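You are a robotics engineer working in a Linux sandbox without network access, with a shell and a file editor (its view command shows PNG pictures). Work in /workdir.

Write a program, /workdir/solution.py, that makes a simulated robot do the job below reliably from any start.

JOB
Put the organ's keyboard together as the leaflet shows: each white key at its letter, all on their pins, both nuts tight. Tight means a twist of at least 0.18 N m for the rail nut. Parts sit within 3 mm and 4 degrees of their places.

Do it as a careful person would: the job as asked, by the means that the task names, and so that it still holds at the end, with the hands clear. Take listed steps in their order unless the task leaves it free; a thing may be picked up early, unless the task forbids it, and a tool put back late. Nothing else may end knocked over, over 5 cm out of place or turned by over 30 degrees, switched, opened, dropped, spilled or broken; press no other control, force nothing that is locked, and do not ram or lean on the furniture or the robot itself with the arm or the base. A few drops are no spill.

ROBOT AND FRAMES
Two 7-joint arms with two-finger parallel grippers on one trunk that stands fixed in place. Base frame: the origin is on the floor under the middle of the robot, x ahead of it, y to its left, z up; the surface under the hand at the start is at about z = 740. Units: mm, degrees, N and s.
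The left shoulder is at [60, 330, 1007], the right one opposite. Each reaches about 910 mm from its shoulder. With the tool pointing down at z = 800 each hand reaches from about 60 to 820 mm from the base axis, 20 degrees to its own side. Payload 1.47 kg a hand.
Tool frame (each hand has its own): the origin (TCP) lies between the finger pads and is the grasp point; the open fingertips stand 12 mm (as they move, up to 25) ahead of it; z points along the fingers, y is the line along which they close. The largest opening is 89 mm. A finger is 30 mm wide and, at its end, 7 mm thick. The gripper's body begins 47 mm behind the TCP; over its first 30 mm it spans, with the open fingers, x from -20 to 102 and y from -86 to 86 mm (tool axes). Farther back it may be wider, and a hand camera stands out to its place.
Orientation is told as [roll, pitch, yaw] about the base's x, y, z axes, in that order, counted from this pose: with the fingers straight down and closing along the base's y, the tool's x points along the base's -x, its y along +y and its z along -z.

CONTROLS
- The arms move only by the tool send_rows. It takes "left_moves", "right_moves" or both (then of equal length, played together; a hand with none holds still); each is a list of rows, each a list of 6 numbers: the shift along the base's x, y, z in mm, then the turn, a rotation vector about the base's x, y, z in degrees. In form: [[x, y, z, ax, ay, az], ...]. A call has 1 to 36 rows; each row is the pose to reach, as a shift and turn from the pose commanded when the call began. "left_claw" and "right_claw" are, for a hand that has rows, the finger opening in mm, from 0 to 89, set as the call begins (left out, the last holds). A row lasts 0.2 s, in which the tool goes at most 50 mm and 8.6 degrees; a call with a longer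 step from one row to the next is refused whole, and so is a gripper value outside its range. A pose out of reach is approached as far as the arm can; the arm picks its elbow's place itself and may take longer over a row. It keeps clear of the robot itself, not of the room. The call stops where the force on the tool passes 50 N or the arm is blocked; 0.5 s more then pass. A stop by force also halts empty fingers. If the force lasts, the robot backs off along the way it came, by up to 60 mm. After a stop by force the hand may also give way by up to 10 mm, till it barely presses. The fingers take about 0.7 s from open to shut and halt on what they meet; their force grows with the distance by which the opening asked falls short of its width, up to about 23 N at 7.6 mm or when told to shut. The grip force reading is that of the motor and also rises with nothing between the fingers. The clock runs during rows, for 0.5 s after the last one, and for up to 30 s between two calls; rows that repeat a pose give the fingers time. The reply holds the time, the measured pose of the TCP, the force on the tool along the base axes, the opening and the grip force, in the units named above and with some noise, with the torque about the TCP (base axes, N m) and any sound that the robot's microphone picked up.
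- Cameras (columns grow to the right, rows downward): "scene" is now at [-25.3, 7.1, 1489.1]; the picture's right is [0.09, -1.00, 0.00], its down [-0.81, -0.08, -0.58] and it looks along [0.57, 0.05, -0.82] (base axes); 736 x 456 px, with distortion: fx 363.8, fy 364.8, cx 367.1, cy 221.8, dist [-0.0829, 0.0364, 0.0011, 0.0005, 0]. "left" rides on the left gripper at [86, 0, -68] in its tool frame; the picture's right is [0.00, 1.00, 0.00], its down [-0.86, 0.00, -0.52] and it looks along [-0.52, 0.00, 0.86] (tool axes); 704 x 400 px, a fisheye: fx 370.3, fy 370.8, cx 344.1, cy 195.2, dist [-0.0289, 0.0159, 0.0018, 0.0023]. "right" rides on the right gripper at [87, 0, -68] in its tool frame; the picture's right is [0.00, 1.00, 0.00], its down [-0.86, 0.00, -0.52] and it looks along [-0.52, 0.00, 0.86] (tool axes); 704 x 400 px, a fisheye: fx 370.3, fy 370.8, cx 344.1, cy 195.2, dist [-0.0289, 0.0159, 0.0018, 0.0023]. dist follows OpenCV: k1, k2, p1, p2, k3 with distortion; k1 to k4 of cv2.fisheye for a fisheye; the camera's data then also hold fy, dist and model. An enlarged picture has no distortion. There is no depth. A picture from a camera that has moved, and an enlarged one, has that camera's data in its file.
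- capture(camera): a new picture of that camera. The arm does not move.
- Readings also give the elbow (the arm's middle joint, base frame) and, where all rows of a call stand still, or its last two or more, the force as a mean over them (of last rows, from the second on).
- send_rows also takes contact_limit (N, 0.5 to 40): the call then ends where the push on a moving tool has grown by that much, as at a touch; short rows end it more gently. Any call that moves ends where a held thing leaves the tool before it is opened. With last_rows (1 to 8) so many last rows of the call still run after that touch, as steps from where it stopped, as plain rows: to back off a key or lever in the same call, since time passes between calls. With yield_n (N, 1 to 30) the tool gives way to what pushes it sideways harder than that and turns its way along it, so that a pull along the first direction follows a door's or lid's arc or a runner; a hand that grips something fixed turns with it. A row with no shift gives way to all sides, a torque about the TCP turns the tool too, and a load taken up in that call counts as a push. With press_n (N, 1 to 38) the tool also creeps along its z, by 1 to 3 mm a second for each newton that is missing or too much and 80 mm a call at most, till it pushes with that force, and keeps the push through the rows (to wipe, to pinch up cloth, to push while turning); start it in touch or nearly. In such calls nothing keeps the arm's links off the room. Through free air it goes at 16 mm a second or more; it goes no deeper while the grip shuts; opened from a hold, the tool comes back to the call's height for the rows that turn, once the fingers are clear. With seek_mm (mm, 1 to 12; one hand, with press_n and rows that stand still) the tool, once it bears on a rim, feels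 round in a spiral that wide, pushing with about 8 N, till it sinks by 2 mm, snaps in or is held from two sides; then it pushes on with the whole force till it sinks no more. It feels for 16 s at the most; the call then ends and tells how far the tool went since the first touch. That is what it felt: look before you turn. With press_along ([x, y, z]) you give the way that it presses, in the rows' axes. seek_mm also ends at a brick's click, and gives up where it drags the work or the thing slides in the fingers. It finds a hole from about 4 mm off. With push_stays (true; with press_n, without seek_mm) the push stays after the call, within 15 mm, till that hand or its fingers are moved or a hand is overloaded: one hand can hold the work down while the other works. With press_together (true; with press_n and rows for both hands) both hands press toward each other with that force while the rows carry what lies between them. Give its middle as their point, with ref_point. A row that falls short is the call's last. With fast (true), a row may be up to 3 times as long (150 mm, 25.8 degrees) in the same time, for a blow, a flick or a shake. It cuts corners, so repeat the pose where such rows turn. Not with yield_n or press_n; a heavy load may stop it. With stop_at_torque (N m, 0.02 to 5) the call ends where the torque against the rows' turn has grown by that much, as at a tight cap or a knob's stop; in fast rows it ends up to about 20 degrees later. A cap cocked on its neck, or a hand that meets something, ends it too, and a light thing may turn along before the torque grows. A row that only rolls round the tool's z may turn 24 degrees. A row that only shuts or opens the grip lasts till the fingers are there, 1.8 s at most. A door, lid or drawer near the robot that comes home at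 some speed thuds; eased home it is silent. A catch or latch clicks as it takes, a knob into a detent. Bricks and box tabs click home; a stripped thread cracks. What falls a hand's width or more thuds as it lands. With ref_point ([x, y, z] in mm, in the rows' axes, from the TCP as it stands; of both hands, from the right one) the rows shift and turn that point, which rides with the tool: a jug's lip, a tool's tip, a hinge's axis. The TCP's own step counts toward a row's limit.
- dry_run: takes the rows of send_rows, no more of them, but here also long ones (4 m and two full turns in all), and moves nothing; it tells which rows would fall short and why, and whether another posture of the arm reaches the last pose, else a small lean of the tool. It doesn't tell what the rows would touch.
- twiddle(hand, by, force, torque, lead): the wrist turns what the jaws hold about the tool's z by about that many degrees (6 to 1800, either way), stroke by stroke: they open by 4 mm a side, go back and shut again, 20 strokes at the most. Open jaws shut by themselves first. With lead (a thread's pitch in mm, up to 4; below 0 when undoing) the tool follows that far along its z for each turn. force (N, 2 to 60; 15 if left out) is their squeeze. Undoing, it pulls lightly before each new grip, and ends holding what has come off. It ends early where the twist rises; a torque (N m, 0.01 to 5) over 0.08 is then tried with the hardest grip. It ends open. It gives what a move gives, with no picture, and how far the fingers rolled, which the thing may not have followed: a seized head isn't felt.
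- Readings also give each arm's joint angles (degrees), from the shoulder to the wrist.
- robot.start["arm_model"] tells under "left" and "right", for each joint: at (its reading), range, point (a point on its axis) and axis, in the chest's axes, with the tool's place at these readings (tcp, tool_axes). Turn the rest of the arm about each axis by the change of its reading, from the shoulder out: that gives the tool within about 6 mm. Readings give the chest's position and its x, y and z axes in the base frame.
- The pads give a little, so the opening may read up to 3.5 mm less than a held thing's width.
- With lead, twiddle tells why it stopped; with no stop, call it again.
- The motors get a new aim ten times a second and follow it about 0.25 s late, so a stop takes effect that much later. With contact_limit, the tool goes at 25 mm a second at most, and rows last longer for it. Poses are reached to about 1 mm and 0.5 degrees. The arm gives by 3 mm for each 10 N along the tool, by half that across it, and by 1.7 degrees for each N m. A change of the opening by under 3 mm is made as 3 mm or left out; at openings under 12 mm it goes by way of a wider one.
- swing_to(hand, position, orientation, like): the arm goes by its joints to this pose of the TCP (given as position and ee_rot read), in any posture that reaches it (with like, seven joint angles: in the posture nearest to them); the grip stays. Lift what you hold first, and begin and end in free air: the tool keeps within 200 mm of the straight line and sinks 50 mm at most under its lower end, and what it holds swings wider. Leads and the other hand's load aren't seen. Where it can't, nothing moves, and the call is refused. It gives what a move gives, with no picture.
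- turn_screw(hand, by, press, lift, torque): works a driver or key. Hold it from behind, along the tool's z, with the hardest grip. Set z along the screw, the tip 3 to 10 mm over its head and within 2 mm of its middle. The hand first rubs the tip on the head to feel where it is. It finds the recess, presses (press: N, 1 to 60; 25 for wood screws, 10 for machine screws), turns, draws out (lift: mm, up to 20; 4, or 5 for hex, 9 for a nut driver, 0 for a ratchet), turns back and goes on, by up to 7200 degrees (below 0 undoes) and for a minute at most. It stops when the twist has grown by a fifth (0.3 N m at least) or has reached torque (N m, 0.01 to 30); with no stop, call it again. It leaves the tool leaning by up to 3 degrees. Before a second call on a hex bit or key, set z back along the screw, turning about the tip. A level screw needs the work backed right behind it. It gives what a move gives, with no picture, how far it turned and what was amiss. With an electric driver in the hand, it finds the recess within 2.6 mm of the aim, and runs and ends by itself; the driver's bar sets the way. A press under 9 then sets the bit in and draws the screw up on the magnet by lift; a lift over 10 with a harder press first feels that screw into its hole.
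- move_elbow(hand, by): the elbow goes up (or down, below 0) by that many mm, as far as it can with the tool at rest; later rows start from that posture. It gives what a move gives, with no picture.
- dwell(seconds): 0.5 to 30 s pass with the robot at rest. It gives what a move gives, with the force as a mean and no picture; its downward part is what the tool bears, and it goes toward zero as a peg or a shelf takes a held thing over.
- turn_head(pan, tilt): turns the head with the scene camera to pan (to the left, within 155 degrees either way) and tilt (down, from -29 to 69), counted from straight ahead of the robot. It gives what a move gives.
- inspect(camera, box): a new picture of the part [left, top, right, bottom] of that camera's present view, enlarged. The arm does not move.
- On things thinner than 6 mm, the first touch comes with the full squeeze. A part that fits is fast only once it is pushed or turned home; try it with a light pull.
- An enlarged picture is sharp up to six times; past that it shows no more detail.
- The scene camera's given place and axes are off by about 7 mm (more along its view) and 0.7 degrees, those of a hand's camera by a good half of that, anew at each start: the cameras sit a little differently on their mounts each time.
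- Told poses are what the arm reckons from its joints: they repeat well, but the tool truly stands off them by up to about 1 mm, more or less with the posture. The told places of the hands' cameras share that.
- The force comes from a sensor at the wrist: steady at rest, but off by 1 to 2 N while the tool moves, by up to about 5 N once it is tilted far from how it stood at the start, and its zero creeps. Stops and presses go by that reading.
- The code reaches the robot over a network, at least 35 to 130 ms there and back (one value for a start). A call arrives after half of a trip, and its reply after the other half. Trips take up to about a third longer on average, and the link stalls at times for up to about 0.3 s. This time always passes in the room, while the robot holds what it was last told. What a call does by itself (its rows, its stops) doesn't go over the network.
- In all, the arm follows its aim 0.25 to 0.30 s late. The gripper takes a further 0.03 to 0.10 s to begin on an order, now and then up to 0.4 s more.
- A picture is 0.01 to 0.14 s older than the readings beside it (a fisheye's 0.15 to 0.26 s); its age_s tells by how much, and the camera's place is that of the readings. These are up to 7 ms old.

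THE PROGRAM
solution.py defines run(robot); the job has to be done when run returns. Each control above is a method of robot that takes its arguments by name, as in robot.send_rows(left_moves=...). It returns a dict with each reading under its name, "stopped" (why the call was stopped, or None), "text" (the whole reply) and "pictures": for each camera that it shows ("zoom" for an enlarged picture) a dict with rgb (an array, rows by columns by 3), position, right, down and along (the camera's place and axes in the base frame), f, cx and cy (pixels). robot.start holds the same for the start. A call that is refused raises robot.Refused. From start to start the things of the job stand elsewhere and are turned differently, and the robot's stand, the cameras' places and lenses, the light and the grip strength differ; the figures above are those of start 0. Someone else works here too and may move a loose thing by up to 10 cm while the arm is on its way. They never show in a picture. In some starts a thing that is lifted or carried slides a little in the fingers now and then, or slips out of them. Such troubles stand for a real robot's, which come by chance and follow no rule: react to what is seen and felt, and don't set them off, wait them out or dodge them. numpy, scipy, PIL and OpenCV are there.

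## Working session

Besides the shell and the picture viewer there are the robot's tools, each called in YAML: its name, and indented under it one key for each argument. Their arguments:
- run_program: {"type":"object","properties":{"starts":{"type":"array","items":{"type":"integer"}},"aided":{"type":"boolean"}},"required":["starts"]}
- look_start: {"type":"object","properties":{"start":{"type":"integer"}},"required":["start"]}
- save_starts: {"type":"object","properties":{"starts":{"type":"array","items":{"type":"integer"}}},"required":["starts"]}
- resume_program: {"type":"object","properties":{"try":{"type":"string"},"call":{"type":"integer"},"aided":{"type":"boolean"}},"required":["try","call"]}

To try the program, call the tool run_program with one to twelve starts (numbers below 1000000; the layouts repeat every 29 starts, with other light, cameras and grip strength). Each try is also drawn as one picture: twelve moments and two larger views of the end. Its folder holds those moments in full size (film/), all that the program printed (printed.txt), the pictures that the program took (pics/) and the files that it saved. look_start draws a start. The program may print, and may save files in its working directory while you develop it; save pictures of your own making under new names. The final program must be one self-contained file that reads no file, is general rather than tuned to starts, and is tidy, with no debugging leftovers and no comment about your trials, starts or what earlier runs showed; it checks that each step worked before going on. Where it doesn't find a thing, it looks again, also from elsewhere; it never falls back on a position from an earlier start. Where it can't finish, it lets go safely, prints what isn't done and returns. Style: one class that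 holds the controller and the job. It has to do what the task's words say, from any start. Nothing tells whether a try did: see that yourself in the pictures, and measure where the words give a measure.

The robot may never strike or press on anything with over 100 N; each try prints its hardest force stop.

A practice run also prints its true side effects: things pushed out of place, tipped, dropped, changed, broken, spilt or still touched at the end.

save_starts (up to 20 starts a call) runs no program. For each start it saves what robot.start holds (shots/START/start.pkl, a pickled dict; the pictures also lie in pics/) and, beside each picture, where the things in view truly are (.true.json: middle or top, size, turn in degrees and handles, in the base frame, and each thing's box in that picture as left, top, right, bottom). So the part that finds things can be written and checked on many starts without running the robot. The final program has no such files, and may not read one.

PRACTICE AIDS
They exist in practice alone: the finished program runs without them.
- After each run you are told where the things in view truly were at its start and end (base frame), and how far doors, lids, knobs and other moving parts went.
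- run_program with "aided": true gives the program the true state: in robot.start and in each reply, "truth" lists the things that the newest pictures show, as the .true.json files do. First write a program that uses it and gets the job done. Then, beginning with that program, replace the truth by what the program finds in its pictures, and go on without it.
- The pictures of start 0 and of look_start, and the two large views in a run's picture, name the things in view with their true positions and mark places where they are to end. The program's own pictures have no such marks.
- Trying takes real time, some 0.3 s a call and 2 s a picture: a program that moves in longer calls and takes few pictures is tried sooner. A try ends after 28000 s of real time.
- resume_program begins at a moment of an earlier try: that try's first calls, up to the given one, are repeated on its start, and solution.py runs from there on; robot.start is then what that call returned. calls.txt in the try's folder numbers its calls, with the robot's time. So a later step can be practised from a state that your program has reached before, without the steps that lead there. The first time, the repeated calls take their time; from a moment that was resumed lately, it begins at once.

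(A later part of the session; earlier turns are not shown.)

View /tmp/leaf.png

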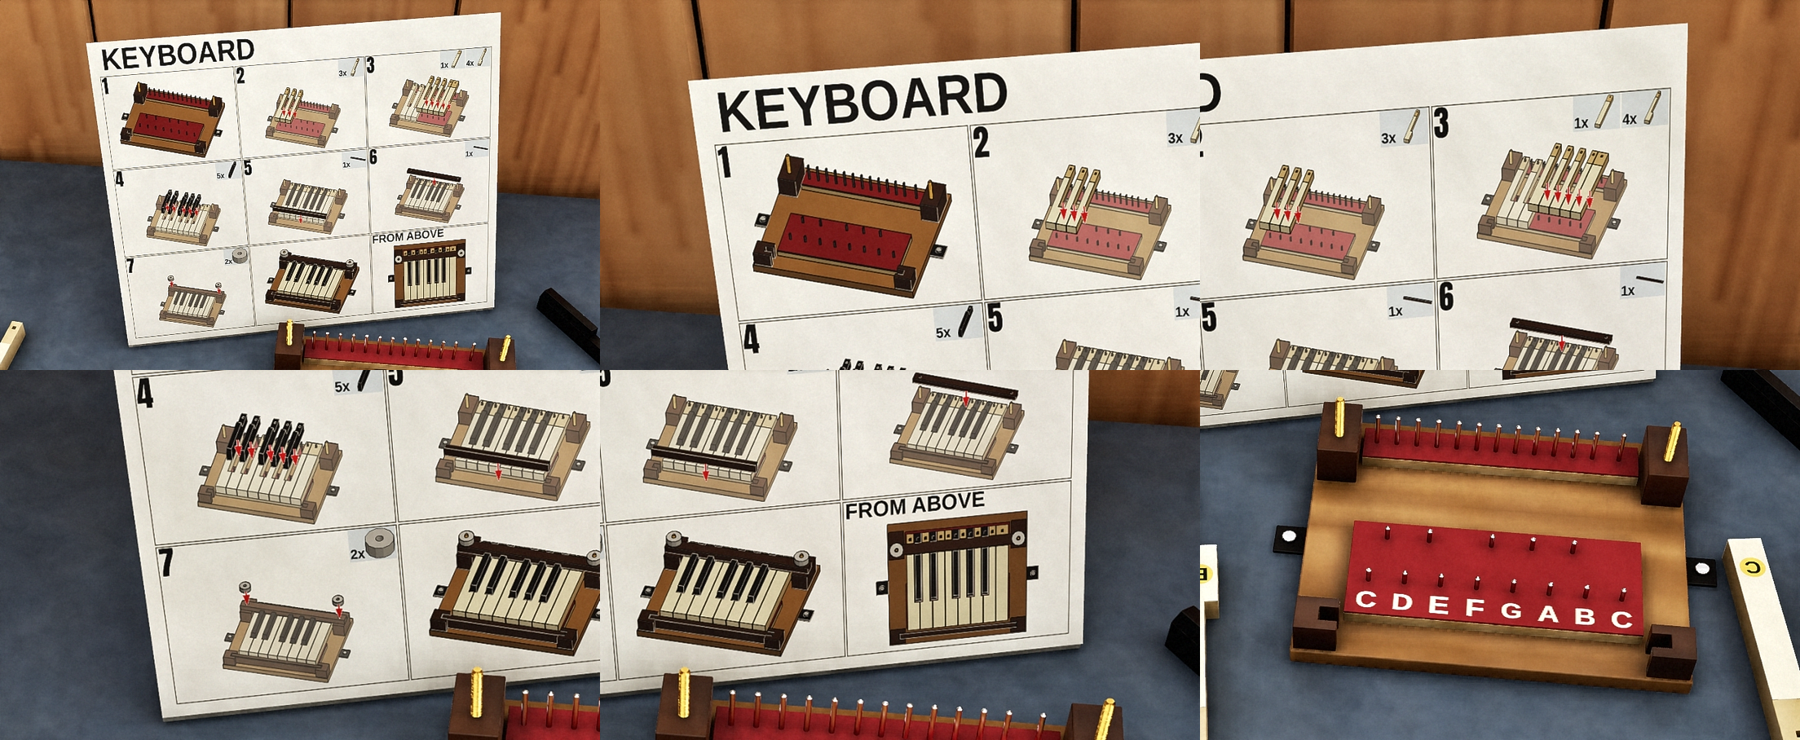

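run_program:
  starts: [53,54,55,56,57,78,109,116,117,118]
  aided: false

```text
start 53: the program ran to its end; ended at 1515 s after 725 calls; force stops 0; side effects: none; picture: runs/050_start53/film.png
truly, at the start (base frame, mm): white organ key middle [600.0, -290.0, 749.0], turned -87.0 degrees; black organ key middle [393.0, 334.0, 754.0], turned -120.0 degrees; white organ key middle [689.0, 372.0, 749.0], turned -101.0 degrees; black organ key middle [621.0, 230.0, 754.0], turned -88.0 degrees; white organ key middle [599.0, 188.0, 749.0], turned -94.0 degrees; white organ key middle [563.0, -501.0, 749.0], turned 136.0 degrees; black organ key middle [569.0, -247.0, 754.0], turned -87.0 degrees; white organ key middle [553.0, 525.0, 749.0], turned 143.0 degrees; black organ key middle [596.0, -329.0, 754.0], turned -89.0 degrees; white organ key middle [536.0, -366.0, 749.0], turned -90.0 degrees; black organ key middle [769.0, -245.0, 754.0], turned -158.0 degrees; white organ key middle [562.0, 282.0, 749.0], turned -95.0 degrees; wide organ key middle [638.0, -198.0, 749.0], turned -88.0 degrees; front strip middle [394.0, 53.0, 751.0], turned 140.0 degrees; hold-down rail middle [838.0, 354.0, 746.0], turned 74.0 degrees; rail nut middle [786.0, -372.0, 748.0], turned 132.0 degrees
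truly, at the end (base frame, mm): white organ key middle [666.0, 82.0, 771.0], turned -90.0 degrees; black organ key middle [690.0, 44.0, 776.0], turned -90.0 degrees; white organ key middle [666.0, 59.0, 771.0], turned -90.0 degrees; black organ key middle [691.0, 72.0, 776.0], turned -90.0 degrees; white organ key middle [666.0, 35.0, 771.0], turned -90.0 degrees; white organ key middle [666.0, 11.0, 771.0], turned -90.0 degrees; black organ key middle [690.0, 3.0, 776.0], turned -90.0 degrees; white organ key middle [666.0, -12.0, 771.0], turned -90.0 degrees; black organ key middle [690.0, -24.0, 776.0], turned -90.0 degrees; white organ key middle [665.0, -35.0, 771.0], turned -90.0 degrees; black organ key middle [690.0, -50.0, 776.0], turned -90.0 degrees; white organ key middle [666.0, -59.0, 771.0], turned -90.0 degrees; wide organ key middle [666.0, -82.0, 771.0], turned -90.0 degrees; front strip middle [571.0, -1.0, 763.0], turned 90.0 degrees; hold-down rail middle [725.0, -1.0, 788.0], turned -90.0 degrees; rail nut middle [724.0, 112.0, 802.0], turned 131.0 degrees
hold-down rail: no hand could get round the rail part

start 54: the program ran to its end; ended at 1724 s after 806 calls; force stops 0; side effects: none; picture: runs/050_start54/film.png
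truly, at the start (base frame, mm): white organ key middle [408.0, -189.0, 749.0], turned 92.0 degrees; black organ key middle [499.0, 384.0, 754.0], turned -82.0 degrees; white organ key middle [623.0, 342.0, 749.0], turned -90.0 degrees; black organ key middle [558.0, 215.0, 754.0], turned 114.0 degrees; white organ key middle [418.0, 94.0, 749.0], turned 95.0 degrees; white organ key middle [453.0, -447.0, 749.0], turned -65.0 degrees; black organ key middle [620.0, -267.0, 754.0], turned -111.0 degrees; white organ key middle [492.0, 442.0, 749.0], turned 84.0 degrees; black organ key middle [684.0, -369.0, 754.0], turned -100.0 degrees; white organ key middle [479.0, -340.0, 749.0], turned -88.0 degrees; black organ key middle [759.0, -156.0, 754.0], turned -81.0 degrees; white organ key middle [628.0, 289.0, 749.0], turned -88.0 degrees; wide organ key middle [595.0, -190.0, 749.0], turned -90.0 degrees; front strip middle [441.0, -33.0, 751.0], turned 48.0 degrees; hold-down rail middle [804.0, 329.0, 746.0], turned -95.0 degrees; rail nut middle [851.0, -311.0, 748.0], turned -127.0 degrees
truly, at the end (base frame, mm): white organ key middle [666.0, 82.0, 771.0], turned -90.0 degrees; black organ key middle [691.0, 72.0, 776.0], turned -90.0 degrees; white organ key middle [666.0, 58.0, 771.0], turned -90.0 degrees; black organ key middle [691.0, 44.0, 776.0], turned -90.0 degrees; white organ key middle [665.0, 35.0, 771.0], turned -90.0 degrees; white organ key middle [665.0, 12.0, 771.0], turned -90.0 degrees; black organ key middle [691.0, 3.0, 776.0], turned -90.0 degrees; white organ key middle [666.0, -12.0, 771.0], turned -90.0 degrees; black organ key middle [691.0, -24.0, 776.0], turned -90.0 degrees; white organ key middle [666.0, -36.0, 771.0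], turned -90.0 degrees; black organ key middle [691.0, -51.0, 776.0], turned -90.0 degrees; white organ key middle [665.0, -59.0, 771.0], turned -90.0 degrees; wide organ key middle [666.0, -82.0, 771.0], turned -90.0 degrees; front strip middle [571.0, 0.0, 763.0], turned 90.0 degrees; hold-down rail middle [725.0, 1.0, 788.0], turned 90.0 degrees; rail nut middle [724.0, -112.0, 802.0], turned -114.0 degrees
key F: the right hand has no free way
key F: the right hand has no free way
key F: the right hand has no free way
key F: the right hand has no free way
key G: the G part slipped out of the fingers
hold-down rail: no hand could get round the rail part

start 55: the program ran to its end; ended at 1612 s after 746 calls; force stops 0; side effects: none; picture: runs/050_start55/film.png
truly, at the start (base frame, mm): white organ key middle [619.0, -324.0, 749.0], turned -92.0 degrees; black organ key middle [592.0, 346.0, 754.0], turned -92.0 degrees; white organ key middle [592.0, 288.0, 749.0], turned -84.0 degrees; black organ key middle [627.0, 149.0, 754.0], turned 97.0 degrees; white organ key middle [373.0, 121.0, 749.0], turned 94.0 degrees; white organ key middle [605.0, -554.0, 749.0], turned 0.0 degrees; black organ key middle [620.0, -285.0, 754.0], turned -88.0 degrees; white organ key middle [532.0, 471.0, 749.0], turned -150.0 degrees; black organ key middle [621.0, -401.0, 754.0], turned -85.0 degrees; white organ key middle [455.0, -406.0, 749.0], turned -17.0 degrees; black organ key middle [793.0, -216.0, 754.0], turned 167.0 degrees; white organ key middle [569.0, 234.0, 749.0], turned 93.0 degrees; wide organ key middle [608.0, -230.0, 749.0], turned 76.0 degrees; front strip middle [403.0, -56.0, 751.0], turned 45.0 degrees; hold-down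 rail middle [848.0, 335.0, 746.0], turned -91.0 degrees; rail nut middle [797.0, -328.0, 748.0], turned -101.0 degrees
truly, at the end (base frame, mm): white organ key middle [666.0, 33.0, 771.0], turned -90.0 degrees; black organ key middle [691.0, 23.0, 776.0], turned -90.0 degrees; white organ key middle [666.0, 8.0, 771.0], turned -90.0 degrees; black organ key middle [690.0, -74.0, 776.0], turned -90.0 degrees; white organ key middle [666.0, -14.0, 771.0], turned -90.0 degrees; white organ key middle [666.0, -38.0, 771.0], turned -90.0 degrees; black organ key middle [690.0, -47.0, 776.0], turned -90.0 degrees; white organ key middle [666.0, -62.0, 771.0], turned -90.0 degrees; black organ key middle [691.0, -5.0, 776.0], turned -90.0 degrees; white organ key middle [665.0, -86.0, 771.0], turned -90.0 degrees; black organ key middle [691.0, -100.0, 776.0], turned -90.0 degrees; white organ key middle [665.0, -109.0, 771.0], turned -90.0 degrees; wide organ key middle [666.0, -132.0, 771.0], turned -90.0 degrees; front strip middle [571.0, -50.0, 763.0], turned 90.0 degrees; hold-down rail middle [725.0, -49.0, 788.0], turned 90.0 degrees; rail nut middle [724.0, 62.0, 802.0], turned -56.0 degrees
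black key 5: the black part does not lie as it was seen
hold-down rail: no hand could get round the rail part

start 56: the program ran to its end; ended at 1549 s after 758 calls; force stops 0; side effects: none; picture: runs/050_start56/film.png
truly, at the start (base frame, mm): white organ key middle [489.0, -278.0, 749.0], turned -96.0 degrees; black organ key middle [623.0, 389.0, 754.0], turned -89.0 degrees; white organ key middle [565.0, 335.0, 749.0], turned -89.0 degrees; black organ key middle [589.0, 242.0, 754.0], turned -91.0 degrees; white organ key middle [521.0, 186.0, 749.0], turned 93.0 degrees; white organ key middle [526.0, -429.0, 749.0], turned -98.0 degrees; black organ key middle [580.0, -217.0, 754.0], turned -99.0 degrees; white organ key middle [631.0, 495.0, 749.0], turned -34.0 degrees; black organ key middle [722.0, -361.0, 754.0], turned -102.0 degrees; white organ key middle [538.0, -369.0, 749.0], turned -92.0 degrees; black organ key middle [695.0, -255.0, 754.0], turned -161.0 degrees; white organ key middle [508.0, 281.0, 749.0], turned -87.0 degrees; wide organ key middle [591.0, -165.0, 749.0], turned 88.0 degrees; front strip middle [421.0, 58.0, 751.0], turned 171.0 degrees; hold-down rail middle [747.0, 307.0, 746.0], turned -94.0 degrees; rail nut middle [842.0, -207.0, 748.0], turned -60.0 degrees
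truly, at the end (base frame, mm): white organ key middle [666.0, 82.0, 771.0], turned -90.0 degrees; black organ key middle [691.0, 45.0, 776.0], turned -90.0 degrees; white organ key middle [666.0, 59.0, 771.0], turned -90.0 degrees; black organ key middle [691.0, 73.0, 776.0], turned -90.0 degrees; white organ key middle [666.0, 35.0, 771.0], turned -90.0 degrees; white organ key middle [666.0, 12.0, 771.0], turned -90.0 degrees; black organ key middle [690.0, 4.0, 776.0], turned -90.0 degrees; white organ key middle [665.0, -12.0, 771.0], turned -90.0 degrees; black organ key middle [689.0, -24.0, 776.0], turned -90.0 degrees; white organ key middle [666.0, -35.0, 771.0], turned -90.0 degrees; black organ key middle [690.0, -50.0, 776.0], turned -90.0 degrees; white organ key middle [666.0, -59.0, 771.0], turned -90.0 degrees; wide organ key middle [665.0, -82.0, 771.0], turned -90.0 degrees; front strip middle [571.0, 0.0, 763.0], turned 90.0 degrees; hold-down rail middle [724.0, -1.0, 788.0], turned 90.0 degrees; rail nut middle [724.0, 112.0, 802.0], turned -53.0 degrees
key C: the fingers closed to 0.0 mm, not on the C part

start 57: the program ran to its end; ended at 1677 s after 789 calls; force stops 0; side effects: none; picture: runs/050_start57/film.png
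truly, at the start (base frame, mm): white organ key middle [599.0, -237.0, 749.0], turned -89.0 degrees; black organ key middle [560.0, 459.0, 754.0], turned -93.0 degrees; white organ key middle [596.0, 386.0, 749.0], turned -89.0 degrees; black organ key middle [511.0, 240.0, 754.0], turned -108.0 degrees; white organ key middle [425.0, 135.0, 749.0], turned 92.0 degrees; white organ key middle [632.0, -442.0, 749.0], turned -29.0 degrees; black organ key middle [606.0, -183.0, 754.0], turned -88.0 degrees; white organ key middle [485.0, 576.0, 749.0], turned -44.0 degrees; black organ key middle [502.0, -303.0, 754.0], turned 114.0 degrees; white organ key middle [696.0, -283.0, 749.0], turned -91.0 degrees; black organ key middle [752.0, -198.0, 754.0], turned 144.0 degrees; white organ key middle [546.0, 345.0, 749.0], turned -89.0 degrees; wide organ key middle [596.0, -124.0, 749.0], turned -85.0 degrees; front strip middle [420.0, 36.0, 751.0], turned 18.0 degrees; hold-down rail middle [739.0, 344.0, 746.0], turned -84.0 degrees; rail nut middle [903.0, -266.0, 748.0], turned 174.0 degrees
truly, at the end (base frame, mm): white organ key middle [665.0, 132.0, 771.0], turned -90.0 degrees; black organ key middle [691.0, 122.0, 776.0], turned -90.0 degrees; white organ key middle [666.0, 109.0, 771.0], turned -90.0 degrees; black organ key middle [690.0, 94.0, 776.0], turned -90.0 degrees; white organ key middle [666.0, 85.0, 771.0], turned -90.0 degrees; white organ key middle [666.0, 62.0, 771.0], turned -90.0 degrees; black organ key middle [690.0, 53.0, 776.0], turned -91.0 degrees; white organ key middle [665.0, 38.0, 771.0], turned -90.0 degrees; black organ key middle [690.0, 26.0, 776.0], turned -90.0 degrees; white organ key middle [666.0, 15.0, 771.0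], turned -90.0 degrees; black organ key middle [691.0, -1.0, 776.0], turned -90.0 degrees; white organ key middle [665.0, -9.0, 771.0], turned -90.0 degrees; wide organ key middle [666.0, -32.0, 771.0], turned -90.0 degrees; front strip middle [571.0, 50.0, 763.0], turned 90.0 degrees; hold-down rail middle [724.0, 49.0, 788.0], turned 90.0 degrees; rail nut middle [724.0, -62.0, 802.0], turned -86.0 degrees

start 78: the program ran to its end; ended at 1681 s after 775 calls; force stops 0; side effects: none; picture: runs/050_start78/film.png
truly, at the start (base frame, mm): white organ key middle [626.0, -180.0, 749.0], turned -92.0 degrees; black organ key middle [647.0, 506.0, 754.0], turned -103.0 degrees; white organ key middle [556.0, 445.0, 749.0], turned -92.0 degrees; black organ key middle [582.0, 346.0, 754.0], turned 97.0 degrees; white organ key middle [600.0, 285.0, 749.0], turned -96.0 degrees; white organ key middle [590.0, -441.0, 749.0], turned 112.0 degrees; black organ key middle [565.0, -131.0, 754.0], turned -90.0 degrees; white organ key middle [488.0, 560.0, 749.0], turned -29.0 degrees; black organ key middle [527.0, -229.0, 754.0], turned -94.0 degrees; white organ key middle [584.0, -304.0, 749.0], turned 89.0 degrees; black organ key middle [762.0, -110.0, 754.0], turned -177.0 degrees; white organ key middle [627.0, 388.0, 749.0], turned -87.0 degrees; wide organ key middle [568.0, -85.0, 749.0], turned -91.0 degrees; front strip middle [459.0, 84.0, 751.0], turned -99.0 degrees; hold-down rail middle [816.0, 396.0, 746.0], turned 90.0 degrees; rail nut middle [753.0, -280.0, 748.0], turned 47.0 degrees
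truly, at the end (base frame, mm): white organ key middle [666.0, 182.0, 771.0], turned -90.0 degrees; black organ key middle [691.0, 172.0, 776.0], turned -90.0 degrees; white organ key middle [666.0, 158.0, 771.0], turned -90.0 degrees; black organ key middle [691.0, 76.0, 776.0], turned -90.0 degrees; white organ key middle [666.0, 135.0, 771.0], turned -90.0 degrees; white organ key middle [666.0, 112.0, 771.0], turned -90.0 degrees; black organ key middle [691.0, 144.0, 776.0], turned -90.0 degrees; white organ key middle [666.0, 88.0, 771.0], turned -90.0 degrees; black organ key middle [690.0, 103.0, 776.0], turned -90.0 degrees; white organ key middle [666.0, 65.0, 771.0], turned -90.0 degrees; black organ key middle [691.0, 49.0, 776.0], turned -90.0 degrees; white organ key middle [666.0, 41.0, 771.0], turned -90.0 degrees; wide organ key middle [666.0, 18.0, 771.0], turned -90.0 degrees; front strip middle [572.0, 100.0, 763.0], turned -90.0 degrees; hold-down rail middle [723.0, 100.0, 788.0], turned 90.0 degrees; rail nut middle [724.0, 212.0, 802.0], turned -84.0 degrees
black key 5: no hand could get round the black part
hold-down rail: no hand could get round the rail part
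hold-down rail: no hand could get round the rail part

start 109: the program ran to its end; ended at 1821 s after 923 calls; force stops 0; side effects: none; picture: runs/050_start109/film.png
truly, at the start (base frame, mm): white organ key middle [645.0, -182.0, 749.0], turned -91.0 degrees; black organ key middle [604.0, 503.0, 754.0], turned -64.0 degrees; white organ key middle [552.0, 440.0, 749.0], turned -90.0 degrees; black organ key middle [670.0, 339.0, 754.0], turned -89.0 degrees; white organ key middle [704.0, 299.0, 749.0], turned -87.0 degrees; white organ key middle [472.0, -301.0, 749.0], turned 59.0 degrees; black organ key middle [613.0, -130.0, 754.0], turned -104.0 degrees; white organ key middle [621.0, 642.0, 749.0], turned 56.0 degrees; black organ key middle [645.0, -219.0, 754.0], turned 88.0 degrees; white organ key middle [651.0, -320.0, 749.0], turned -83.0 degrees; black organ key middle [780.0, -135.0, 754.0], turned -26.0 degrees; white organ key middle [661.0, 377.0, 749.0], turned -93.0 degrees; wide organ key middle [585.0, -60.0, 749.0], turned -100.0 degrees; front strip middle [460.0, 135.0, 751.0], turned 170.0 degrees; hold-down rail middle [848.0, 523.0, 746.0], turned -71.0 degrees; rail nut middle [775.0, -281.0, 748.0], turned -77.0 degrees
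truly, at the end (base frame, mm): white organ key middle [716.0, 182.0, 771.0], turned -90.0 degrees; black organ key middle [740.0, 173.0, 776.0], turned -90.0 degrees; white organ key middle [715.0, 158.0, 771.0], turned -90.0 degrees; black organ key middle [740.0, 144.0, 776.0], turned -90.0 degrees; white organ key middle [716.0, 135.0, 771.0], turned -90.0 degrees; white organ key middle [716.0, 111.0, 771.0], turned -90.0 degrees; black organ key middle [740.0, 103.0, 776.0], turned -90.0 degrees; white organ key middle [716.0, 88.0, 771.0], turned -90.0 degrees; black organ key middle [741.0, 50.0, 776.0], turned -90.0 degrees; white organ key middle [715.0, 65.0, 771.0], turned -90.0 degrees; black organ key middle [740.0, 76.0, 776.0], turned -90.0 degrees; white organ key middle [715.0, 41.0, 771.0], turned -90.0 degrees; wide organ key middle [715.0, 17.0, 771.0], turned -90.0 degrees; front strip middle [621.0, 100.0, 763.0], turned 90.0 degrees; hold-down rail middle [774.0, 100.0, 788.0], turned -90.0 degrees; rail nut middle [774.0, 212.0, 802.0], turned -82.0 degrees
key B: a finger landed on something by the B part
hold-down rail: no hand could get round the rail part

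start 116: the program ran to its end; ended at 1787 s after 866 calls; force stops 0; side effects: none; picture: runs/050_start116/film.png
truly, at the start (base frame, mm): white organ key middle [571.0, -332.0, 749.0], turned -99.0 degrees; black organ key middle [610.0, 332.0, 754.0], turned -88.0 degrees; white organ key middle [526.0, 284.0, 749.0], turned -81.0 degrees; black organ key middle [632.0, 181.0, 754.0], turned -91.0 degrees; white organ key middle [549.0, 133.0, 749.0], turned 99.0 degrees; white organ key middle [605.0, -539.0, 749.0], turned 150.0 degrees; black organ key middle [627.0, -281.0, 754.0], turned -87.0 degrees; white organ key middle [667.0, 376.0, 749.0], turned -96.0 degrees; black organ key middle [615.0, -385.0, 754.0], turned -88.0 degrees; white organ key middle [582.0, -424.0, 749.0], turned -87.0 degrees; black organ key middle [813.0, -254.0, 754.0], turned 127.0 degrees; white organ key middle [593.0, 224.0, 749.0], turned 94.0 degrees; wide organ key middle [593.0, -228.0, 749.0], turned 98.0 degrees; front strip middle [380.0, -37.0, 751.0], turned -117.0 degrees; hold-down rail middle [505.0, 439.0, 746.0], turned 4.0 degrees; rail nut middle [829.0, -398.0, 748.0], turned -107.0 degrees
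truly, at the end (base frame, mm): white organ key middle [666.0, 33.0, 771.0], turned -90.0 degrees; black organ key middle [690.0, -74.0, 776.0], turned -90.0 degrees; white organ key middle [666.0, 8.0, 771.0], turned -90.0 degrees; black organ key middle [690.0, 23.0, 776.0], turned -90.0 degrees; white organ key middle [666.0, -15.0, 771.0], turned -90.0 degrees; white organ key middle [666.0, -38.0, 771.0], turned -90.0 degrees; black organ key middle [690.0, -5.0, 776.0], turned -90.0 degrees; white organ key middle [665.0, -62.0, 771.0], turned -90.0 degrees; black organ key middle [691.0, -47.0, 776.0], turned -90.0 degrees; white organ key middle [666.0, -85.0, 771.0], turned -90.0 degrees; black organ key middle [690.0, -100.0, 776.0], turned -90.0 degrees; white organ key middle [665.0, -109.0, 771.0], turned -90.0 degrees; wide organ key middle [666.0, -132.0, 771.0], turned -90.0 degrees; front strip middle [571.0, -50.0, 763.0], turned -90.0 degrees; hold-down rail middle [724.0, -50.0, 788.0], turned 90.0 degrees; rail nut middle [724.0, -162.0, 802.0], turned -115.0 degrees
key wide C: the wide C part slipped out of the fingers
key wide C: the wide C part slipped out of the fingers
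black key 5: the black part slipped out of the fingers
front strip: the strip part has slid too far in the fingers
hold-down rail: the rail part slipped out of the fingers

start 117: the program ran to its end; ended at 2186 s after 970 calls; force stops 0; side effects: none; picture: runs/050_start117/film.png
truly, at the start (base frame, mm): white organ key middle [495.0, -237.0, 749.0], turned -91.0 degrees; black organ key middle [571.0, 468.0, 754.0], turned -101.0 degrees; white organ key middle [576.0, 387.0, 749.0], turned -90.0 degrees; black organ key middle [680.0, 246.0, 754.0], turned -65.0 degrees; white organ key middle [484.0, 227.0, 749.0], turned -81.0 degrees; white organ key middle [790.0, -335.0, 749.0], turned -85.0 degrees; black organ key middle [556.0, -183.0, 754.0], turned -88.0 degrees; white organ key middle [609.0, 588.0, 749.0], turned -71.0 degrees; black organ key middle [626.0, -311.0, 754.0], turned -74.0 degrees; white organ key middle [460.0, -316.0, 749.0], turned -100.0 degrees; black organ key middle [709.0, -203.0, 754.0], turned 10.0 degrees; white organ key middle [567.0, 339.0, 749.0], turned -89.0 degrees; wide organ key middle [571.0, -141.0, 749.0], turned -89.0 degrees; front strip middle [446.0, 144.0, 751.0], turned 172.0 degrees; hold-down rail middle [788.0, 376.0, 746.0], turned -99.0 degrees; rail nut middle [921.0, -260.0, 748.0], turned -76.0 degrees
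truly, at the end (base frame, mm): white organ key middle [666.0, 132.0, 771.0], turned -90.0 degrees; black organ key middle [690.0, 123.0, 776.0], turned -90.0 degrees; white organ key middle [666.0, 108.0, 771.0], turned -90.0 degrees; black organ key middle [691.0, 95.0, 776.0], turned -90.0 degrees; white organ key middle [666.0, 85.0, 771.0], turned -90.0 degrees; white organ key middle [666.0, 61.0, 771.0], turned -90.0 degrees; black organ key middle [691.0, 53.0, 776.0], turned -91.0 degrees; white organ key middle [666.0, 38.0, 771.0], turned -90.0 degrees; black organ key middle [691.0, 27.0, 776.0], turned -90.0 degrees; white organ key middle [666.0, 15.0, 771.0], turned -90.0 degrees; black organ key middle [689.0, -1.0, 776.0], turned -90.0 degrees; white organ key middle [665.0, -9.0, 771.0], turned -90.0 degrees; wide organ key middle [666.0, -32.0, 771.0], turned -90.0 degrees; front strip middle [571.0, 50.0, 763.0], turned 90.0 degrees; hold-down rail middle [725.0, 50.0, 788.0], turned 90.0 degrees; rail nut middle [724.0, -62.0, 802.0], turned -54.0 degrees
key B: the B part slipped out of the fingers
hold-down rail: the rail part slipped out of the fingers
left nut: the nut part slipped out of the fingers
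left nut: the nut part slipped out of the fingers
left nut: the nut part does not lie as it was seen
left nut: the nut part does not lie as it was seen
left nut: the nut part does not lie as it was seen
left nut: the fingers closed to 0.0 mm, not on the nut part
left nut: the nut part does not lie as it was seen

start 118: the program ran to its end; ended at 1519 s after 730 calls; force stops 0; side effects: none; picture: runs/050_start118/film.png
truly, at the start (base frame, mm): white organ key middle [612.0, -191.0, 749.0], turned -88.0 degrees; black organ key middle [620.0, 518.0, 754.0], turned -107.0 degrees; white organ key middle [537.0, 439.0, 749.0], turned -95.0 degrees; black organ key middle [627.0, 339.0, 754.0], turned 81.0 degrees; white organ key middle [591.0, 265.0, 749.0], turned 109.0 degrees; white organ key middle [675.0, -348.0, 749.0], turned -108.0 degrees; black organ key middle [520.0, -142.0, 754.0], turned -101.0 degrees; white organ key middle [502.0, 610.0, 749.0], turned -20.0 degrees; black organ key middle [574.0, -235.0, 754.0], turned -92.0 degrees; white organ key middle [583.0, -282.0, 749.0], turned -92.0 degrees; black organ key middle [756.0, -120.0, 754.0], turned 159.0 degrees; white organ key middle [579.0, 390.0, 749.0], turned -90.0 degrees; wide organ key middle [627.0, -76.0, 749.0], turned 75.0 degrees; front strip middle [396.0, 126.0, 751.0], turned -124.0 degrees; hold-down rail middle [726.0, 416.0, 746.0], turned 84.0 degrees; rail nut middle [859.0, -297.0, 748.0], turned 107.0 degrees
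truly, at the end (base frame, mm): white organ key middle [665.0, 182.0, 771.0], turned -90.0 degrees; black organ key middle [691.0, 144.0, 776.0], turned -90.0 degrees; white organ key middle [666.0, 158.0, 771.0], turned -90.0 degrees; black organ key middle [690.0, 76.0, 776.0], turned -90.0 degrees; white organ key middle [666.0, 135.0, 771.0], turned -90.0 degrees; white organ key middle [666.0, 112.0, 771.0], turned -90.0 degrees; black organ key middle [691.0, 173.0, 776.0], turned -90.0 degrees; white organ key middle [666.0, 88.0, 771.0], turned -90.0 degrees; black organ key middle [691.0, 103.0, 776.0], turned -90.0 degrees; white organ key middle [666.0, 65.0, 771.0], turned -90.0 degrees; black organ key middle [691.0, 49.0, 776.0], turned -90.0 degrees; white organ key middle [666.0, 41.0, 771.0], turned -90.0 degrees; wide organ key middle [666.0, 17.0, 771.0], turned -90.0 degrees; front strip middle [571.0, 100.0, 763.0], turned -90.0 degrees; hold-down rail middle [725.0, 99.0, 788.0], turned 90.0 degrees; rail nut middle [724.0, 212.0, 802.0], turned 154.0 degrees
```

```bash
cd /workdir; for d in runs/050_*; do echo "== $d"; cat $d/printed.txt | tail -12; done; ls runs/050_start53 runs/050_start53/film; cmp solution.py <(cat src/*.py) && echo same
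```

```text
== runs/050_start109
key B: a finger landed on something by the B part
hold-down rail: no hand could get round the rail part
== runs/050_start116
key wide C: the wide C part slipped out of the fingers
key wide C: the wide C part slipped out of the fingers
black key 5: the black part slipped out of the fingers
front strip: the strip part has slid too far in the fingers
hold-down rail: the rail part slipped out of the fingers
== runs/050_start117
key B: the B part slipped out of the fingers
hold-down rail: the rail part slipped out of the fingers
left nut: the nut part slipped out of the fingers
left nut: the nut part slipped out of the fingers
left nut: the nut part does not lie as it was seen
left nut: the nut part does not lie as it was seen
left nut: the nut part does not lie as it was seen
left nut: the fingers closed to 0.0 mm, not on the nut part
left nut: the nut part does not lie as it was seen
== runs/050_start118
== runs/050_start53
hold-down rail: no hand could get round the rail part
== runs/050_start54
key F: the right hand has no free way
key F: the right hand has no free way
key F: the right hand has no free way
key F: the right hand has no free way
key G: the G part slipped out of the fingers
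hold-down rail: no hand could get round the rail part
== runs/050_start55
black key 5: the black part does not lie as it was seen
hold-down rail: no hand could get round the rail part
== runs/050_start56
key C: the fingers closed to 0.0 mm, not on the C part
== runs/050_start57
== runs/050_start78
black key 5: no hand could get round the black part
hold-down rail: no hand could get round the rail part
hold-down rail: no hand could get round the rail part
runs/050_start53:
calls.txt
film
film.png
pics
printed.txt
solution.py

runs/050_start53/film:
00_0s.png
01_34s.png
02_106s.png
03_156s.png
04_249s.png
05_353s.png
06_538s.png
07_742s.png
08_931s.png
09_1092s.png
10_1346s.png
11_1515s.png
same
```

```bash
cd /workdir && sed -n 1,450p src/f_job.py
```

```text
# ---------------------------------------------------------------- the controller and the job

class KeyboardAssembler:
    HEAD_POSES = ((0, 53), (16, 48), (-16, 48))
    TIGHT = 0.2
    ATTEMPTS = 16

    def __init__(self, robot):
        self.robot = robot
        self.setbacks = Trouble, robot.Refused, ValueError, IndexError, cv2.error
        self.reading = robot.start
        self.lenses = robot.start['pictures']
        self.aim = {hand: self.tool(hand) for hand in SHOULDERS}
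        self.mount = {camera: np.eye(4) for camera in ('scene', *SHOULDERS)}
        self.table = self.bed = self.leaflet = self.held = None
        self.clutter = np.zeros((0, 3))
        self.seats = seats_in_order()
        # The second nut draws the rail down and slackens the first, so both are gone over once more.
        self.steps = self.seats + [seat for seat in self.seats if seat.name == 'nut']
        self.loose, self.lost, self.failed = [], [], []
        self.leads, self.scans = self.look_around(), 0

    # ---- moving

    def tool(self, hand):
        turn = Rotation.from_euler('xyz', self.reading[f'{hand}_ee_rot'], degrees=True)
        return frame(self.reading[f'{hand}_position'], turn.as_rotvec(degrees=True)) @ DOWN

    def width(self, hand):
        return self.reading[f'{hand}_gripper_width']

    def twist(self, hand):
        """The torque on a tool about the upright."""
        return self.reading[f'{hand}_moment'][2]

    def joint(self, hand, number):
        return self.reading[f'{hand}_joint angles'][number - 1]

    def load(self, hand):
        return self.held if self.held and self.held.hand == hand else None

    def send(self, hand, poses, opening=None, **options):
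        """Plays poses as rows; returns why the robot stopped, or None."""
        claw = {} if opening is None else {f'{hand}_claw': float(opening)}
        for first in range(0, len(poses), 36):
            batch = [within_reach(hand, pose) for pose in poses[first:first + 36]]
            rows = [step_between(self.aim[hand], pose).tolist() for pose in batch]
            self.reading = self.robot.send_rows(**{f'{hand}_moves': rows}, **claw, **options)
            stopped, claw = self.reading['stopped'], {}
            distance, angle = apart(self.tool(hand), batch[-1])
            self.aim[hand] = self.tool(hand) if stopped or distance > 3 or angle > 1.5 else batch[-1]
            if stopped or distance > 10 or angle > 4:
                break
        if stopped and self.held:
            self.reading = self.robot.dwell(seconds=0.5)
        self.check_held()
        return stopped

    def move(self, hand, poses, opening=None):
        """A move through free air, which has to arrive."""
        stopped = self.send(hand, poses + poses[-1:], opening)
        distance, angle = apart(self.tool(hand), poses[-1])
        if stopped or distance > 5 or angle > 3:
            self.failed.append((hand, poses[-1]))
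            raise Trouble(f'the {hand} hand did not arrive: {stopped or "it fell short"}')

    def straight(self, hand, target, stride=40):
        self.move(hand, glide(hand, self.aim[hand], target, stride))

    def feel(self, hand, target, limit):
        """Goes slowly to a pose until something pushes back; returns the distance left."""
        self.send(hand, glide(hand, self.aim[hand], target, 2.5) + [target], contact_limit=limit)
        return apart(self.tool(hand), target)[0]

    def rise(self, hand, height):
        """Goes straight up to a height above the table, unless the hand is higher."""
        if (short := TABLE + height - self.aim[hand][2, 3]) > 1:
            self.send(hand, glide(hand, self.aim[hand], raised(self.aim[hand], short), 15))

    def set_fingers(self, hand, opening):
        self.send(hand, [self.aim[hand]], opening)
        return self.width(hand)

    def swing(self, hand, tool):
        """Goes to a pose by the joints, into the plain posture with the elbow on top; tells whether it could."""
        mirror = 1 if hand == 'right' else -1
        x, y, _ = tool[:3, 3] - SHOULDERS[hand]
        like = [mirror * np.degrees(np.arctan2(y, x)), -40, 0, 105, 0, 80, mirror * twist_of(hand, tool)]
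        turn = Rotation.from_matrix((tool @ DOWN)[:3, :3]).as_euler('xyz', degrees=True)
        try:
            self.reading = self.robot.swing_to(hand=hand, position=tool[:3, 3].tolist(), orientation=turn.tolist(),
                                               like=[float(angle) for angle in like])
        except self.robot.Refused:
            return False
        self.aim[hand] = self.tool(hand)
        self.check_held()
        return True

    def parked(self, hand):
        return apart(self.aim[hand], resting(hand))[0] < 10

    def park(self, hand):
        """Takes a hand up and out of the way of the other hand and of the head camera."""
        if self.parked(hand):
            return
        self.rise(hand, 115)
        for height in (200, 300, 400):
            x, _, z = self.aim[hand][:3, 3]
            clear = shifted(self.aim[hand], (-np.clip(x - 550, 0, 150), 0, max(0, TABLE + height - z)))
            self.send(hand, glide(hand, self.aim[hand], clear))
            if self.swing(hand, resting(hand)):
                return
        raise Trouble(f'the {hand} hand finds no way to its resting place')

    def untwist(self, hand):
        """Undoes a drifted elbow or a joint bent backward, which would run the joints into their limits.

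        The wrist only swings back with an empty hand.
        """
        if self.joint(hand, 6) < 0 and not self.load(hand):
            self.park(hand)
            return
        if abs(self.joint(hand, 3)) > 18:
            self.reading = self.robot.move_elbow(hand=hand, by=150)
        if abs(self.joint(hand, 3)) > 40 or self.joint(hand, 4) < 24:
            self.rise(hand, 130)
            self.swing(hand, self.aim[hand])

    def set_out(self, hand, target):
        """Clears the way for a hand and sets its posture."""
        if not self.load(OTHER[hand]):
            self.park(OTHER[hand])
        distance, angle = apart(self.aim[hand], target)
        if not self.parked(hand) and (distance > 100 or angle > 20):
            self.untwist(hand)
        if self.parked(hand):
            via = 0.75 * target[:3, 3] + 0.25 * resting(hand)[:3, 3]
            via[2] = max(via[2], TABLE + 220)
            self.swing(hand, tool_pose(hand, via, DOWN[:3, 2], twist_of(hand, target)))

    def travel(self, hand, target, opening=None):
        """Goes to a pose by a way that keeps the hand and its load clear of everything known."""
        self.set_out(hand, target)
        start, room, load = self.aim[hand], self.room(), self.load(hand)
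        fingers = gripper(round(max(opening or 0, self.width(hand))))

        def clearance(tool):
            free = gap(KINDS[load.name].shape, tool @ inverse(load.grip), room) if load else 30
            return min(free, gap(fingers, tool, room), MOST_STRETCH + 1 - stretch_of(hand, tool))

        wanted, best = min(8, clearance(start), clearance(target)) - 0.5, None
        lowest = 0 if apart(start, target)[0] < 200 else 105
        for level, pull in itertools.product((lowest, 115, 135, 170, 240, 320), (0, 70, 160, 260)):
            ends = [raised(pose, max(0, TABLE + level - pose[2, 3])) for pose in (start, target)]
            pulled = [shifted(pose, (-np.clip(pose[0, 3] - 330, 0, pull), 0, 0)) for pose in ends]
            stops = [start, ends[0], *pulled, ends[1], target]
            legs = [(a, b) for a, b in zip(stops, stops[1:]) if max(apart(a, b)) > 0.01]
            if any(abs(twist_of(hand, b)) > 168 for _, b in legs):
                continue
            free = wanted
            for pose in itertools.chain.from_iterable(glide(hand, a, b, 14) for a, b in legs):
                free = min(free, clearance(pose))
                if best and free <= best[0]:
                    break
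            if best is None or free > best[0]:
                best = free, legs
            if free >= wanted:
                break
        if best is None or best[0] < min(wanted, 0.5):
            self.failed.append((hand, target))
            raise Trouble(f'the {hand} hand has no free way')
        poses = [pose for a, b in best[1] for pose in glide(hand, a, b, 30 if load else 45) + [b]]
        self.move(hand, poses or [target], opening)

    def settle(self, place):
        """Brings the held part to a place as exactly as the joints' friction lets it."""
        hand = self.held.hand
        aim = target = place @ self.held.grip
        for _ in range(5):
            self.straight(hand, aim)
            error = misplaced(self.held.name, self.held_pose(), place)
            if abs(error[:, :2]).max() < 0.45 and abs(error[:, 2]).max() < 1.2:
                return
            step = 0.7 * step_between(self.tool(hand), target)
            aim = frame(aim[:3, 3] + step[:3], step[3:]) @ frame(-aim[:3, 3]) @ aim

    # ---- what is known of the room

    def things(self, without=()):
        """The organ, the leaflet and the parts, each as (shape, pose)."""
        parts = [seat.part for seat in self.seats if seat.part] + self.loose
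        return [(BED, self.bed), (LEAFLET, self.leaflet),
                *solids_of(part for part in parts if all(part is not other for other in without))]

    def room(self, without=()):
        """Points on everything in the way, each with the margin to keep from it."""
        clouds = [(top_side(shape, pose), 4 if shape is LEAFLET else 0.5) for shape, pose in self.things(without)]
        points = [np.c_[cloud, np.full(len(cloud), margin)] for cloud, margin in [*clouds, (self.clutter, 8)]]
        return Record(points=np.concatenate(points), walls=(self.table[0] - 20, self.table[1] + 20))

    def missing(self):
        """The names of the parts that are still needed and whose place is not known."""
        needed = Counter(seat.name for seat in self.seats if not seat.part)
        return list((needed - Counter(part.name for part in self.loose)).elements())

    def forget(self, part):
        self.loose = [other for other in self.loose if other is not part]
        for seat in self.seats:
            if seat.part is part:
                seat.part = None

    def lose(self, part):
        """Notes that a part has to be looked for round the place where it was last."""
        self.forget(part)
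        self.lost.append(centre_of(part))

    def held_pose(self):
        return self.tool(self.held.hand) @ inverse(self.held.grip)

    def unhold(self):
        part, self.held = Record(name=self.held.name, pose=self.held_pose()), None
        return part

    def check_held(self):
        if self.held and self.width(self.held.hand) < self.held.width - 4:
            part = self.unhold()
            self.lose(part)
            self.leads = self.look_around()
            raise Trouble(f'the {part.name} part slipped out of the fingers')

    # ---- looking

    def picture(self, camera, box):
        shot = self.robot.inspect(camera=camera, box=[float(side) for side in box])['pictures']['zoom']
        view = make_view(shot, [(gripper(round(self.width(hand))), self.tool(hand)) for hand in SHOULDERS])
        view.pose = (view.pose if camera == 'scene' else self.tool(camera) @ HAND_CAMERA) @ self.mount[camera]
        return view

    def overview(self, pan, tilt):
        """The table from the head camera, stitched from enlarged pictures."""
        for hand in SHOULDERS:
            self.park(hand)
        self.reading = self.robot.turn_head(pan=pan, tilt=tilt)
        boxes = [(0, 0, 736, 456)] + [(x, y, x + 246, y + 152) for y in (75, 210) for x in (10, 245, 480)]
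        return stitch([self.picture('scene', box) for box in boxes], 1100)

    def close_up(self, hand, points):
        """A hand camera's picture that holds as much of the points as it can."""
        lens = self.lenses[hand]
        local = carry(inverse(self.tool(hand) @ HAND_CAMERA), points)
        slopes = (local[:, :2] / np.maximum(local[:, 2:], 10)).clip(-1.2, 1.2)
        middle = ((slopes.min(0) + slopes.max(0)) / 2).clip(-0.5, 0.5)
        half = np.clip(max(np.ptp(slopes, axis=0).max() * 0.55, 90 / np.median(local[:, 2])), 0.4, 0.95)
        rays = middle + [(-half, 0), (half, 0), (0, 0)]
        radius = np.linalg.norm(rays, axis=1, keepdims=True) + 1e-9
        pixels = lens['f'] * np.arctan(radius) * rays / radius + (lens['cx'], lens['cy'])
        row = np.clip((pixels[:, 1].min() + pixels[:, 1].max()) / 2, 8, 392)
        return self.picture(hand, (max(pixels[0, 0], 0), row - 8, min(pixels[1, 0], 704), row + 8))

    def get_bearings(self):
        """Finds table, organ and leaflet, calibrates the three cameras on the organ, and finds the parts."""
        for pan, tilt in self.HEAD_POSES:
            view = self.overview(pan, tilt)
            try:
                seen = find_bed(view)
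                self.table, self.leaflet = find_table(view), find_leaflet(view, seen)
                break
            except Trouble as trouble:
                print(f'{trouble}; looking again')
        else:
            raise Trouble('organ and leaflet were not found')
        self.bed = flat(*seen[:2, 3], TABLE, yaw_of(seen))
        self.bed = flat(*np.mean([self.calibrate(hand) for hand in SHOULDERS], axis=0))
        self.mount['scene'] = inverse(view.pose) @ self.bed @ inverse(seen) @ view.pose
        view.pose = view.pose @ self.mount['scene']
        self.table, self.leaflet = find_table(view), find_leaflet(view, self.bed)
        self.loose, self.clutter = find_parts(view, self.missing(), self.things(), self.table)

    def calibrate(self, hand):
        """Finds how a hand's camera sits from views all round the organ; returns the organ's x, y, z and yaw."""
        sightings, room, blockers = [], self.room(), self.things()[1:]
        offsets = around(28, 2), around(28, 2), around(12, 4), STILL, STILL, around(1.5, 1.5)
        for twist, height in ((-135, 150), (-45, 150), (45, 150), (135, 150), (90, 190), (0, 190), (-90, 190)):
            tool = tool_pose(hand, carry(self.bed, (-85, 0, height)), DOWN[:3, 2], twist) @ frame((30, 0, 0))
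            while stretch_of(hand, tool) > 625 or gap(gripper(89), tool, room) < 20:
                tool = tool_pose(hand, tool[:3, 3] + 10 * unit(SHOULDERS[hand] - tool[:3, 3]), DOWN[:3, 2], twist)
            self.travel(hand, tool, 89)
            view = self.close_up(hand, carry(self.bed, BED.corners))
            pose = search([view], BED, self.bed, blockers, offsets)
            found = fit([view], BED, pose, blockers, (10, 10, 10, 2, 2, 2), (10, 8, 6, 4, 3, 2, 2))
            if found.support > 0.45:
                sightings.append((view.pose, inverse(view.pose) @ found.pose))
            if len(sightings) == 4:
                break
        if len(sightings) < 3:
            raise Trouble(f'the {hand} camera does not make out the organ')

        def misfit(x):
            errors = [step_between(camera @ frame(x[:3], x[3:6]) @ seen, flat(*x[6:])) / np.repeat((0.6, 0.15), 3)
                      for camera, seen in sightings]
            return np.concatenate([*errors, x[:6] / np.repeat((8, 1), 3), [(x[8] - TABLE) / 0.3]])

        x = optimize.least_squares(misfit, np.r_[np.zeros(6), self.bed[:3, 3], yaw_of(self.bed)], loss='soft_l1').x
        self.mount[hand] = frame(x[:3], x[3:6])
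        return x[6:]

    def sight(self, hand, part):
        """Measures a loose part and its neighbours with the hand camera above it, and makes sure of its kind."""
        view = self.close_up(hand, carry(part.pose, KINDS[part.name].shape.corners * 1.1))
        blockers = self.things([part])
        if stands_on_table(part.pose):
            whites = [seat.name for seat in self.seats if seat.name in WHITE_KEYS and not seat.part]
            found = match(view, whites if part.name in whites else [part.name], middle_of(part.name, part.pose),
                          blockers, (9, 9, 15 if part.name == 'nut' else 3))[0]
        else:
            found = refit([view], part, blockers)
        if found.support < 0.45 or letter_shows(view, found.name, found.pose, blockers) is False:
            self.lose(part)
            raise Trouble(f'the {part.name} part does not lie as it was seen')
        for other in self.loose:
            if other.name == found.name != part.name:
                other.name = part.name
        part.name, part.pose = found.name, found.pose
        for other in self.loose:
            if other is not part and stands_on_table(other.pose) and near_each_other(part, other):
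                middle = middle_of(other.name, other.pose)
                seen = match(view, [other.name], middle, self.things([other]), (3, 6, 1.5))[0]
                if seen.support > 0.6 and seen.seen > 50:
                    other.pose = seen.pose

    def look_down_on(self, centre):
        """Four pictures from a hand camera above a point of the table, from other places each time."""
        self.scans += 1
        hand = min(SHOULDERS, key=lambda each: np.linalg.norm(SHOULDERS[each] - centre))
        outward, room = unit((centre - SHOULDERS[hand]) * (1, 1, 0)), self.room()
        tool = tool_pose(hand, centre + (0, 0, 200), unit(0.45 * outward - (0, 0, 1)), 0)
        tool = shifted(tool, centre + (0, 0, 300 + 15 * (self.scans % 3)) - (tool @ HAND_CAMERA)[:3, 3])
        tools = [shifted(tool, carry(flat(yaw=yaw + 30 * self.scans), 45 * outward)) for yaw in range(0, 360, 90)]
        for _ in range(40):
            if all(reaches(hand, tool) and gap(gripper(89), tool, room) > 15 for tool in tools):
                break
            tools = [shifted(tool, 10 * unit((400, 0, TABLE) - centre)) for tool in tools]
        views = []
        for tool in tools:
            self.travel(hand, tool, 89)
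            views.append(self.picture(hand, (75, 187, 613, 203)))
        return views

    def scan(self, centre):
        """Finds the parts round a point of the table afresh, however they lie."""
        centre = np.r_[np.clip(centre[:2], self.table[0] + 60, self.table[1] - 60), TABLE]
        views = self.look_down_on(centre)
        for part in self.loose:
            if np.linalg.norm(centre_of(part) - centre) < SCAN_REACH:
                found = refit(views, part, self.things([part]))
                if found.support > 0.55:
                    part.pose = found.pose
                elif found.support < 0.4 and found.seen > len(KINDS[part.name].shape.points):
                    self.forget(part)
        points = relief(views, centre)
        while self.missing() and (found := find_stray(views, self.missing(), points, self.things(), self.table)):
            self.loose.append(found)
            self.clutter = self.clutter[distances(self.clutter, KINDS[found.name].shape, found.pose) > 75]

    def look_around(self):
        """Leads to the missing parts: places to scan, each with the part that the head camera takes to be there."""
        for pan, tilt in self.HEAD_POSES:
            view = self.overview(pan, tilt)
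            parts, self.clutter = find_parts(view, self.missing(), self.things(), self.table)
            places = [carry(self.bed, BED.middle)]
            yield from ((centre_of(part), part) for part in parts)
            for patch in odd_patches(view, self.things(), self.table):
                if len(places) < 6 and np.linalg.norm(places - patch.mean(0), axis=1).min() > 100:
                    places.append(patch.mean(0))
            yield from ((place, None) for place in places)

    def account_for_parts(self):
        """Scans where parts were lost, and follows the leads as long as any part is missing."""
        while self.lost:
            self.scan(self.lost.pop())
        while self.missing() and (lead := next(self.leads, None)):
            place, part = lead
            self.scan(place)
            if part and part.name in self.missing():
                self.loose.append(part)

    def bed_in(self, view):
        """The organ's pose as this very picture shows it, so that the arm's and the camera's errors cancel."""
        blockers = self.things()[1:] + ([(KINDS[self.held.name].shape, self.held_pose())] if self.held else [])
        offsets = around(3, 0.6), around(3, 0.6), around(2, 1), STILL, STILL, STILL
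        pose = search([view], BED, self.bed, blockers, offsets)
        return fit([view], BED, pose, blockers, np.repeat((1.5, 0.2), 3), (5, 4, 3, 2, 2), self.bed).pose

    def measure_held(self, also=np.zeros((0, 3))):
        """Finds how the part lies in the fingers: it tips between the pads easily, and slides along them seldom."""
        held, expected, blockers = self.held, self.held_pose(), self.things()
        pads = carry(held.grip, (0, 0, tips_ahead(held.width) - 4))
        shape = Record(**{**vars(KINDS[held.name].shape), 'middle': pads})
        views = [self.close_up(held.hand, np.r_[carry(expected, shape.corners), also])]
        if held.name in PLAIN_BARS:
            near_end = shape.corners[shape.corners @ held.grip[:3, 0] > 0]
            views.append(self.close_up(held.hand, carry(expected, near_end)))
        axes = [0, 1, 2, 3, 4, 5] if abs(held.grip[1, 1]) > 0.7 else [0, 2, 1, 3, 5, 4]
        found = fit(views, shape, expected, blockers, np.take((0.5, 0.5, 0.25, 0.3, 0.5, 0.4), axes), (5, 4, 3, 2, 2))
        for reach, rise, tip in ((1, 0.5, 6), (4, 2, 4), (9, 5, 8), (24, 9, 21)):
            if found.support < 0.78:
                offsets = (around(reach, 1 + reach / 40), around(0.6, 0.6), around(rise, 1 + rise / 20),
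                           STILL, around(tip, 0.4 + tip / 20), STILL)
                pose = search(views, shape, expected, blockers, [offsets[axis] for axis in axes])
                leeway = np.take((reach / 2, 0.5, rise / 2, 0.3, 1.5, 0.4), axes)
                slid = fit(views, shape, pose, blockers, leeway, (4, 3, 2, 2))
                slid.support -= 0.025 * np.sqrt(reach)
                found = max(found, slid, key=lambda each: each.support)
        held.measured = found.support > 0.35
        if not held.measured:
            raise Trouble(f'the {held.name} part does not lie in the fingers as it should')
        held.grip = inverse(found.pose) @ self.tool(held.hand)
        return views[0]

    # ---- planning

    def strain(self, hand, tool):
        """A cost for poses near the arm's limits, and for those like one that has failed."""
        steps = [step_between(tool, pose) for other, pose in self.failed if other == hand]
        alike = sum(np.hypot(*step[:2]) < 15 and np.linalg.norm(step[3:]) < 10 for step in steps)
        beyond = abs(twist_of(hand, tool)) - 135, stretch_of(hand, tool) - 610, 3 * (20 - bend_of(hand, tool))
        return np.maximum(beyond, 0).sum() / 3 + 25 * alike

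    def approach(self, hand, part, grip, room, turn=0):
        """The tool pose and the opening to take a part with a grip, or None. A turn skews the fingers to a bar."""
        pivot = side_frame(part.name, grip.side) @ flat(grip.hold)
        tool = part.pose @ pivot @ flat(yaw=turn) @ inverse(pivot) @ grip.pose
        look, skew = drawn_back(tool, LOOK_HEIGHT), 0 if part.name == 'nut' else turn
        lean = np.degrees(np.arccos(np.clip(-tool[2, 2], -1, 1)))
        if lean > 62 or not (reaches(hand, tool) and reaches(hand, look)) or gap(gripper(LOOK_OPENING), look, room) < 4:
            return None
        for spare in (25, 35, 45, 55) if skew else (9, 5):
            opening = min(round(grip.width + spare), 89)
            if gap(gripper(opening), tool, room) > 1 and gap(gripper(opening), drawn_back(tool, 20), room) > 1:
                cost = grip.cost + 8 * (spare == 5) + abs(skew) + max(0, lean - abs(grip.pitch)) / 2
                return Record(hand=hand, part=part, grip=grip, tool=tool, opening=opening, seat_pose=None,
                              cost=cost + self.strain(hand, tool))
        return None

    @staticmethod
    def release_height(seat, hand, grip, width, place, room, spare):
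        """How far above its place a part must be let go for the fingers to stay clear, or None."""
        tool, fingers = place @ grip, gripper(round(width + 4.5))
```

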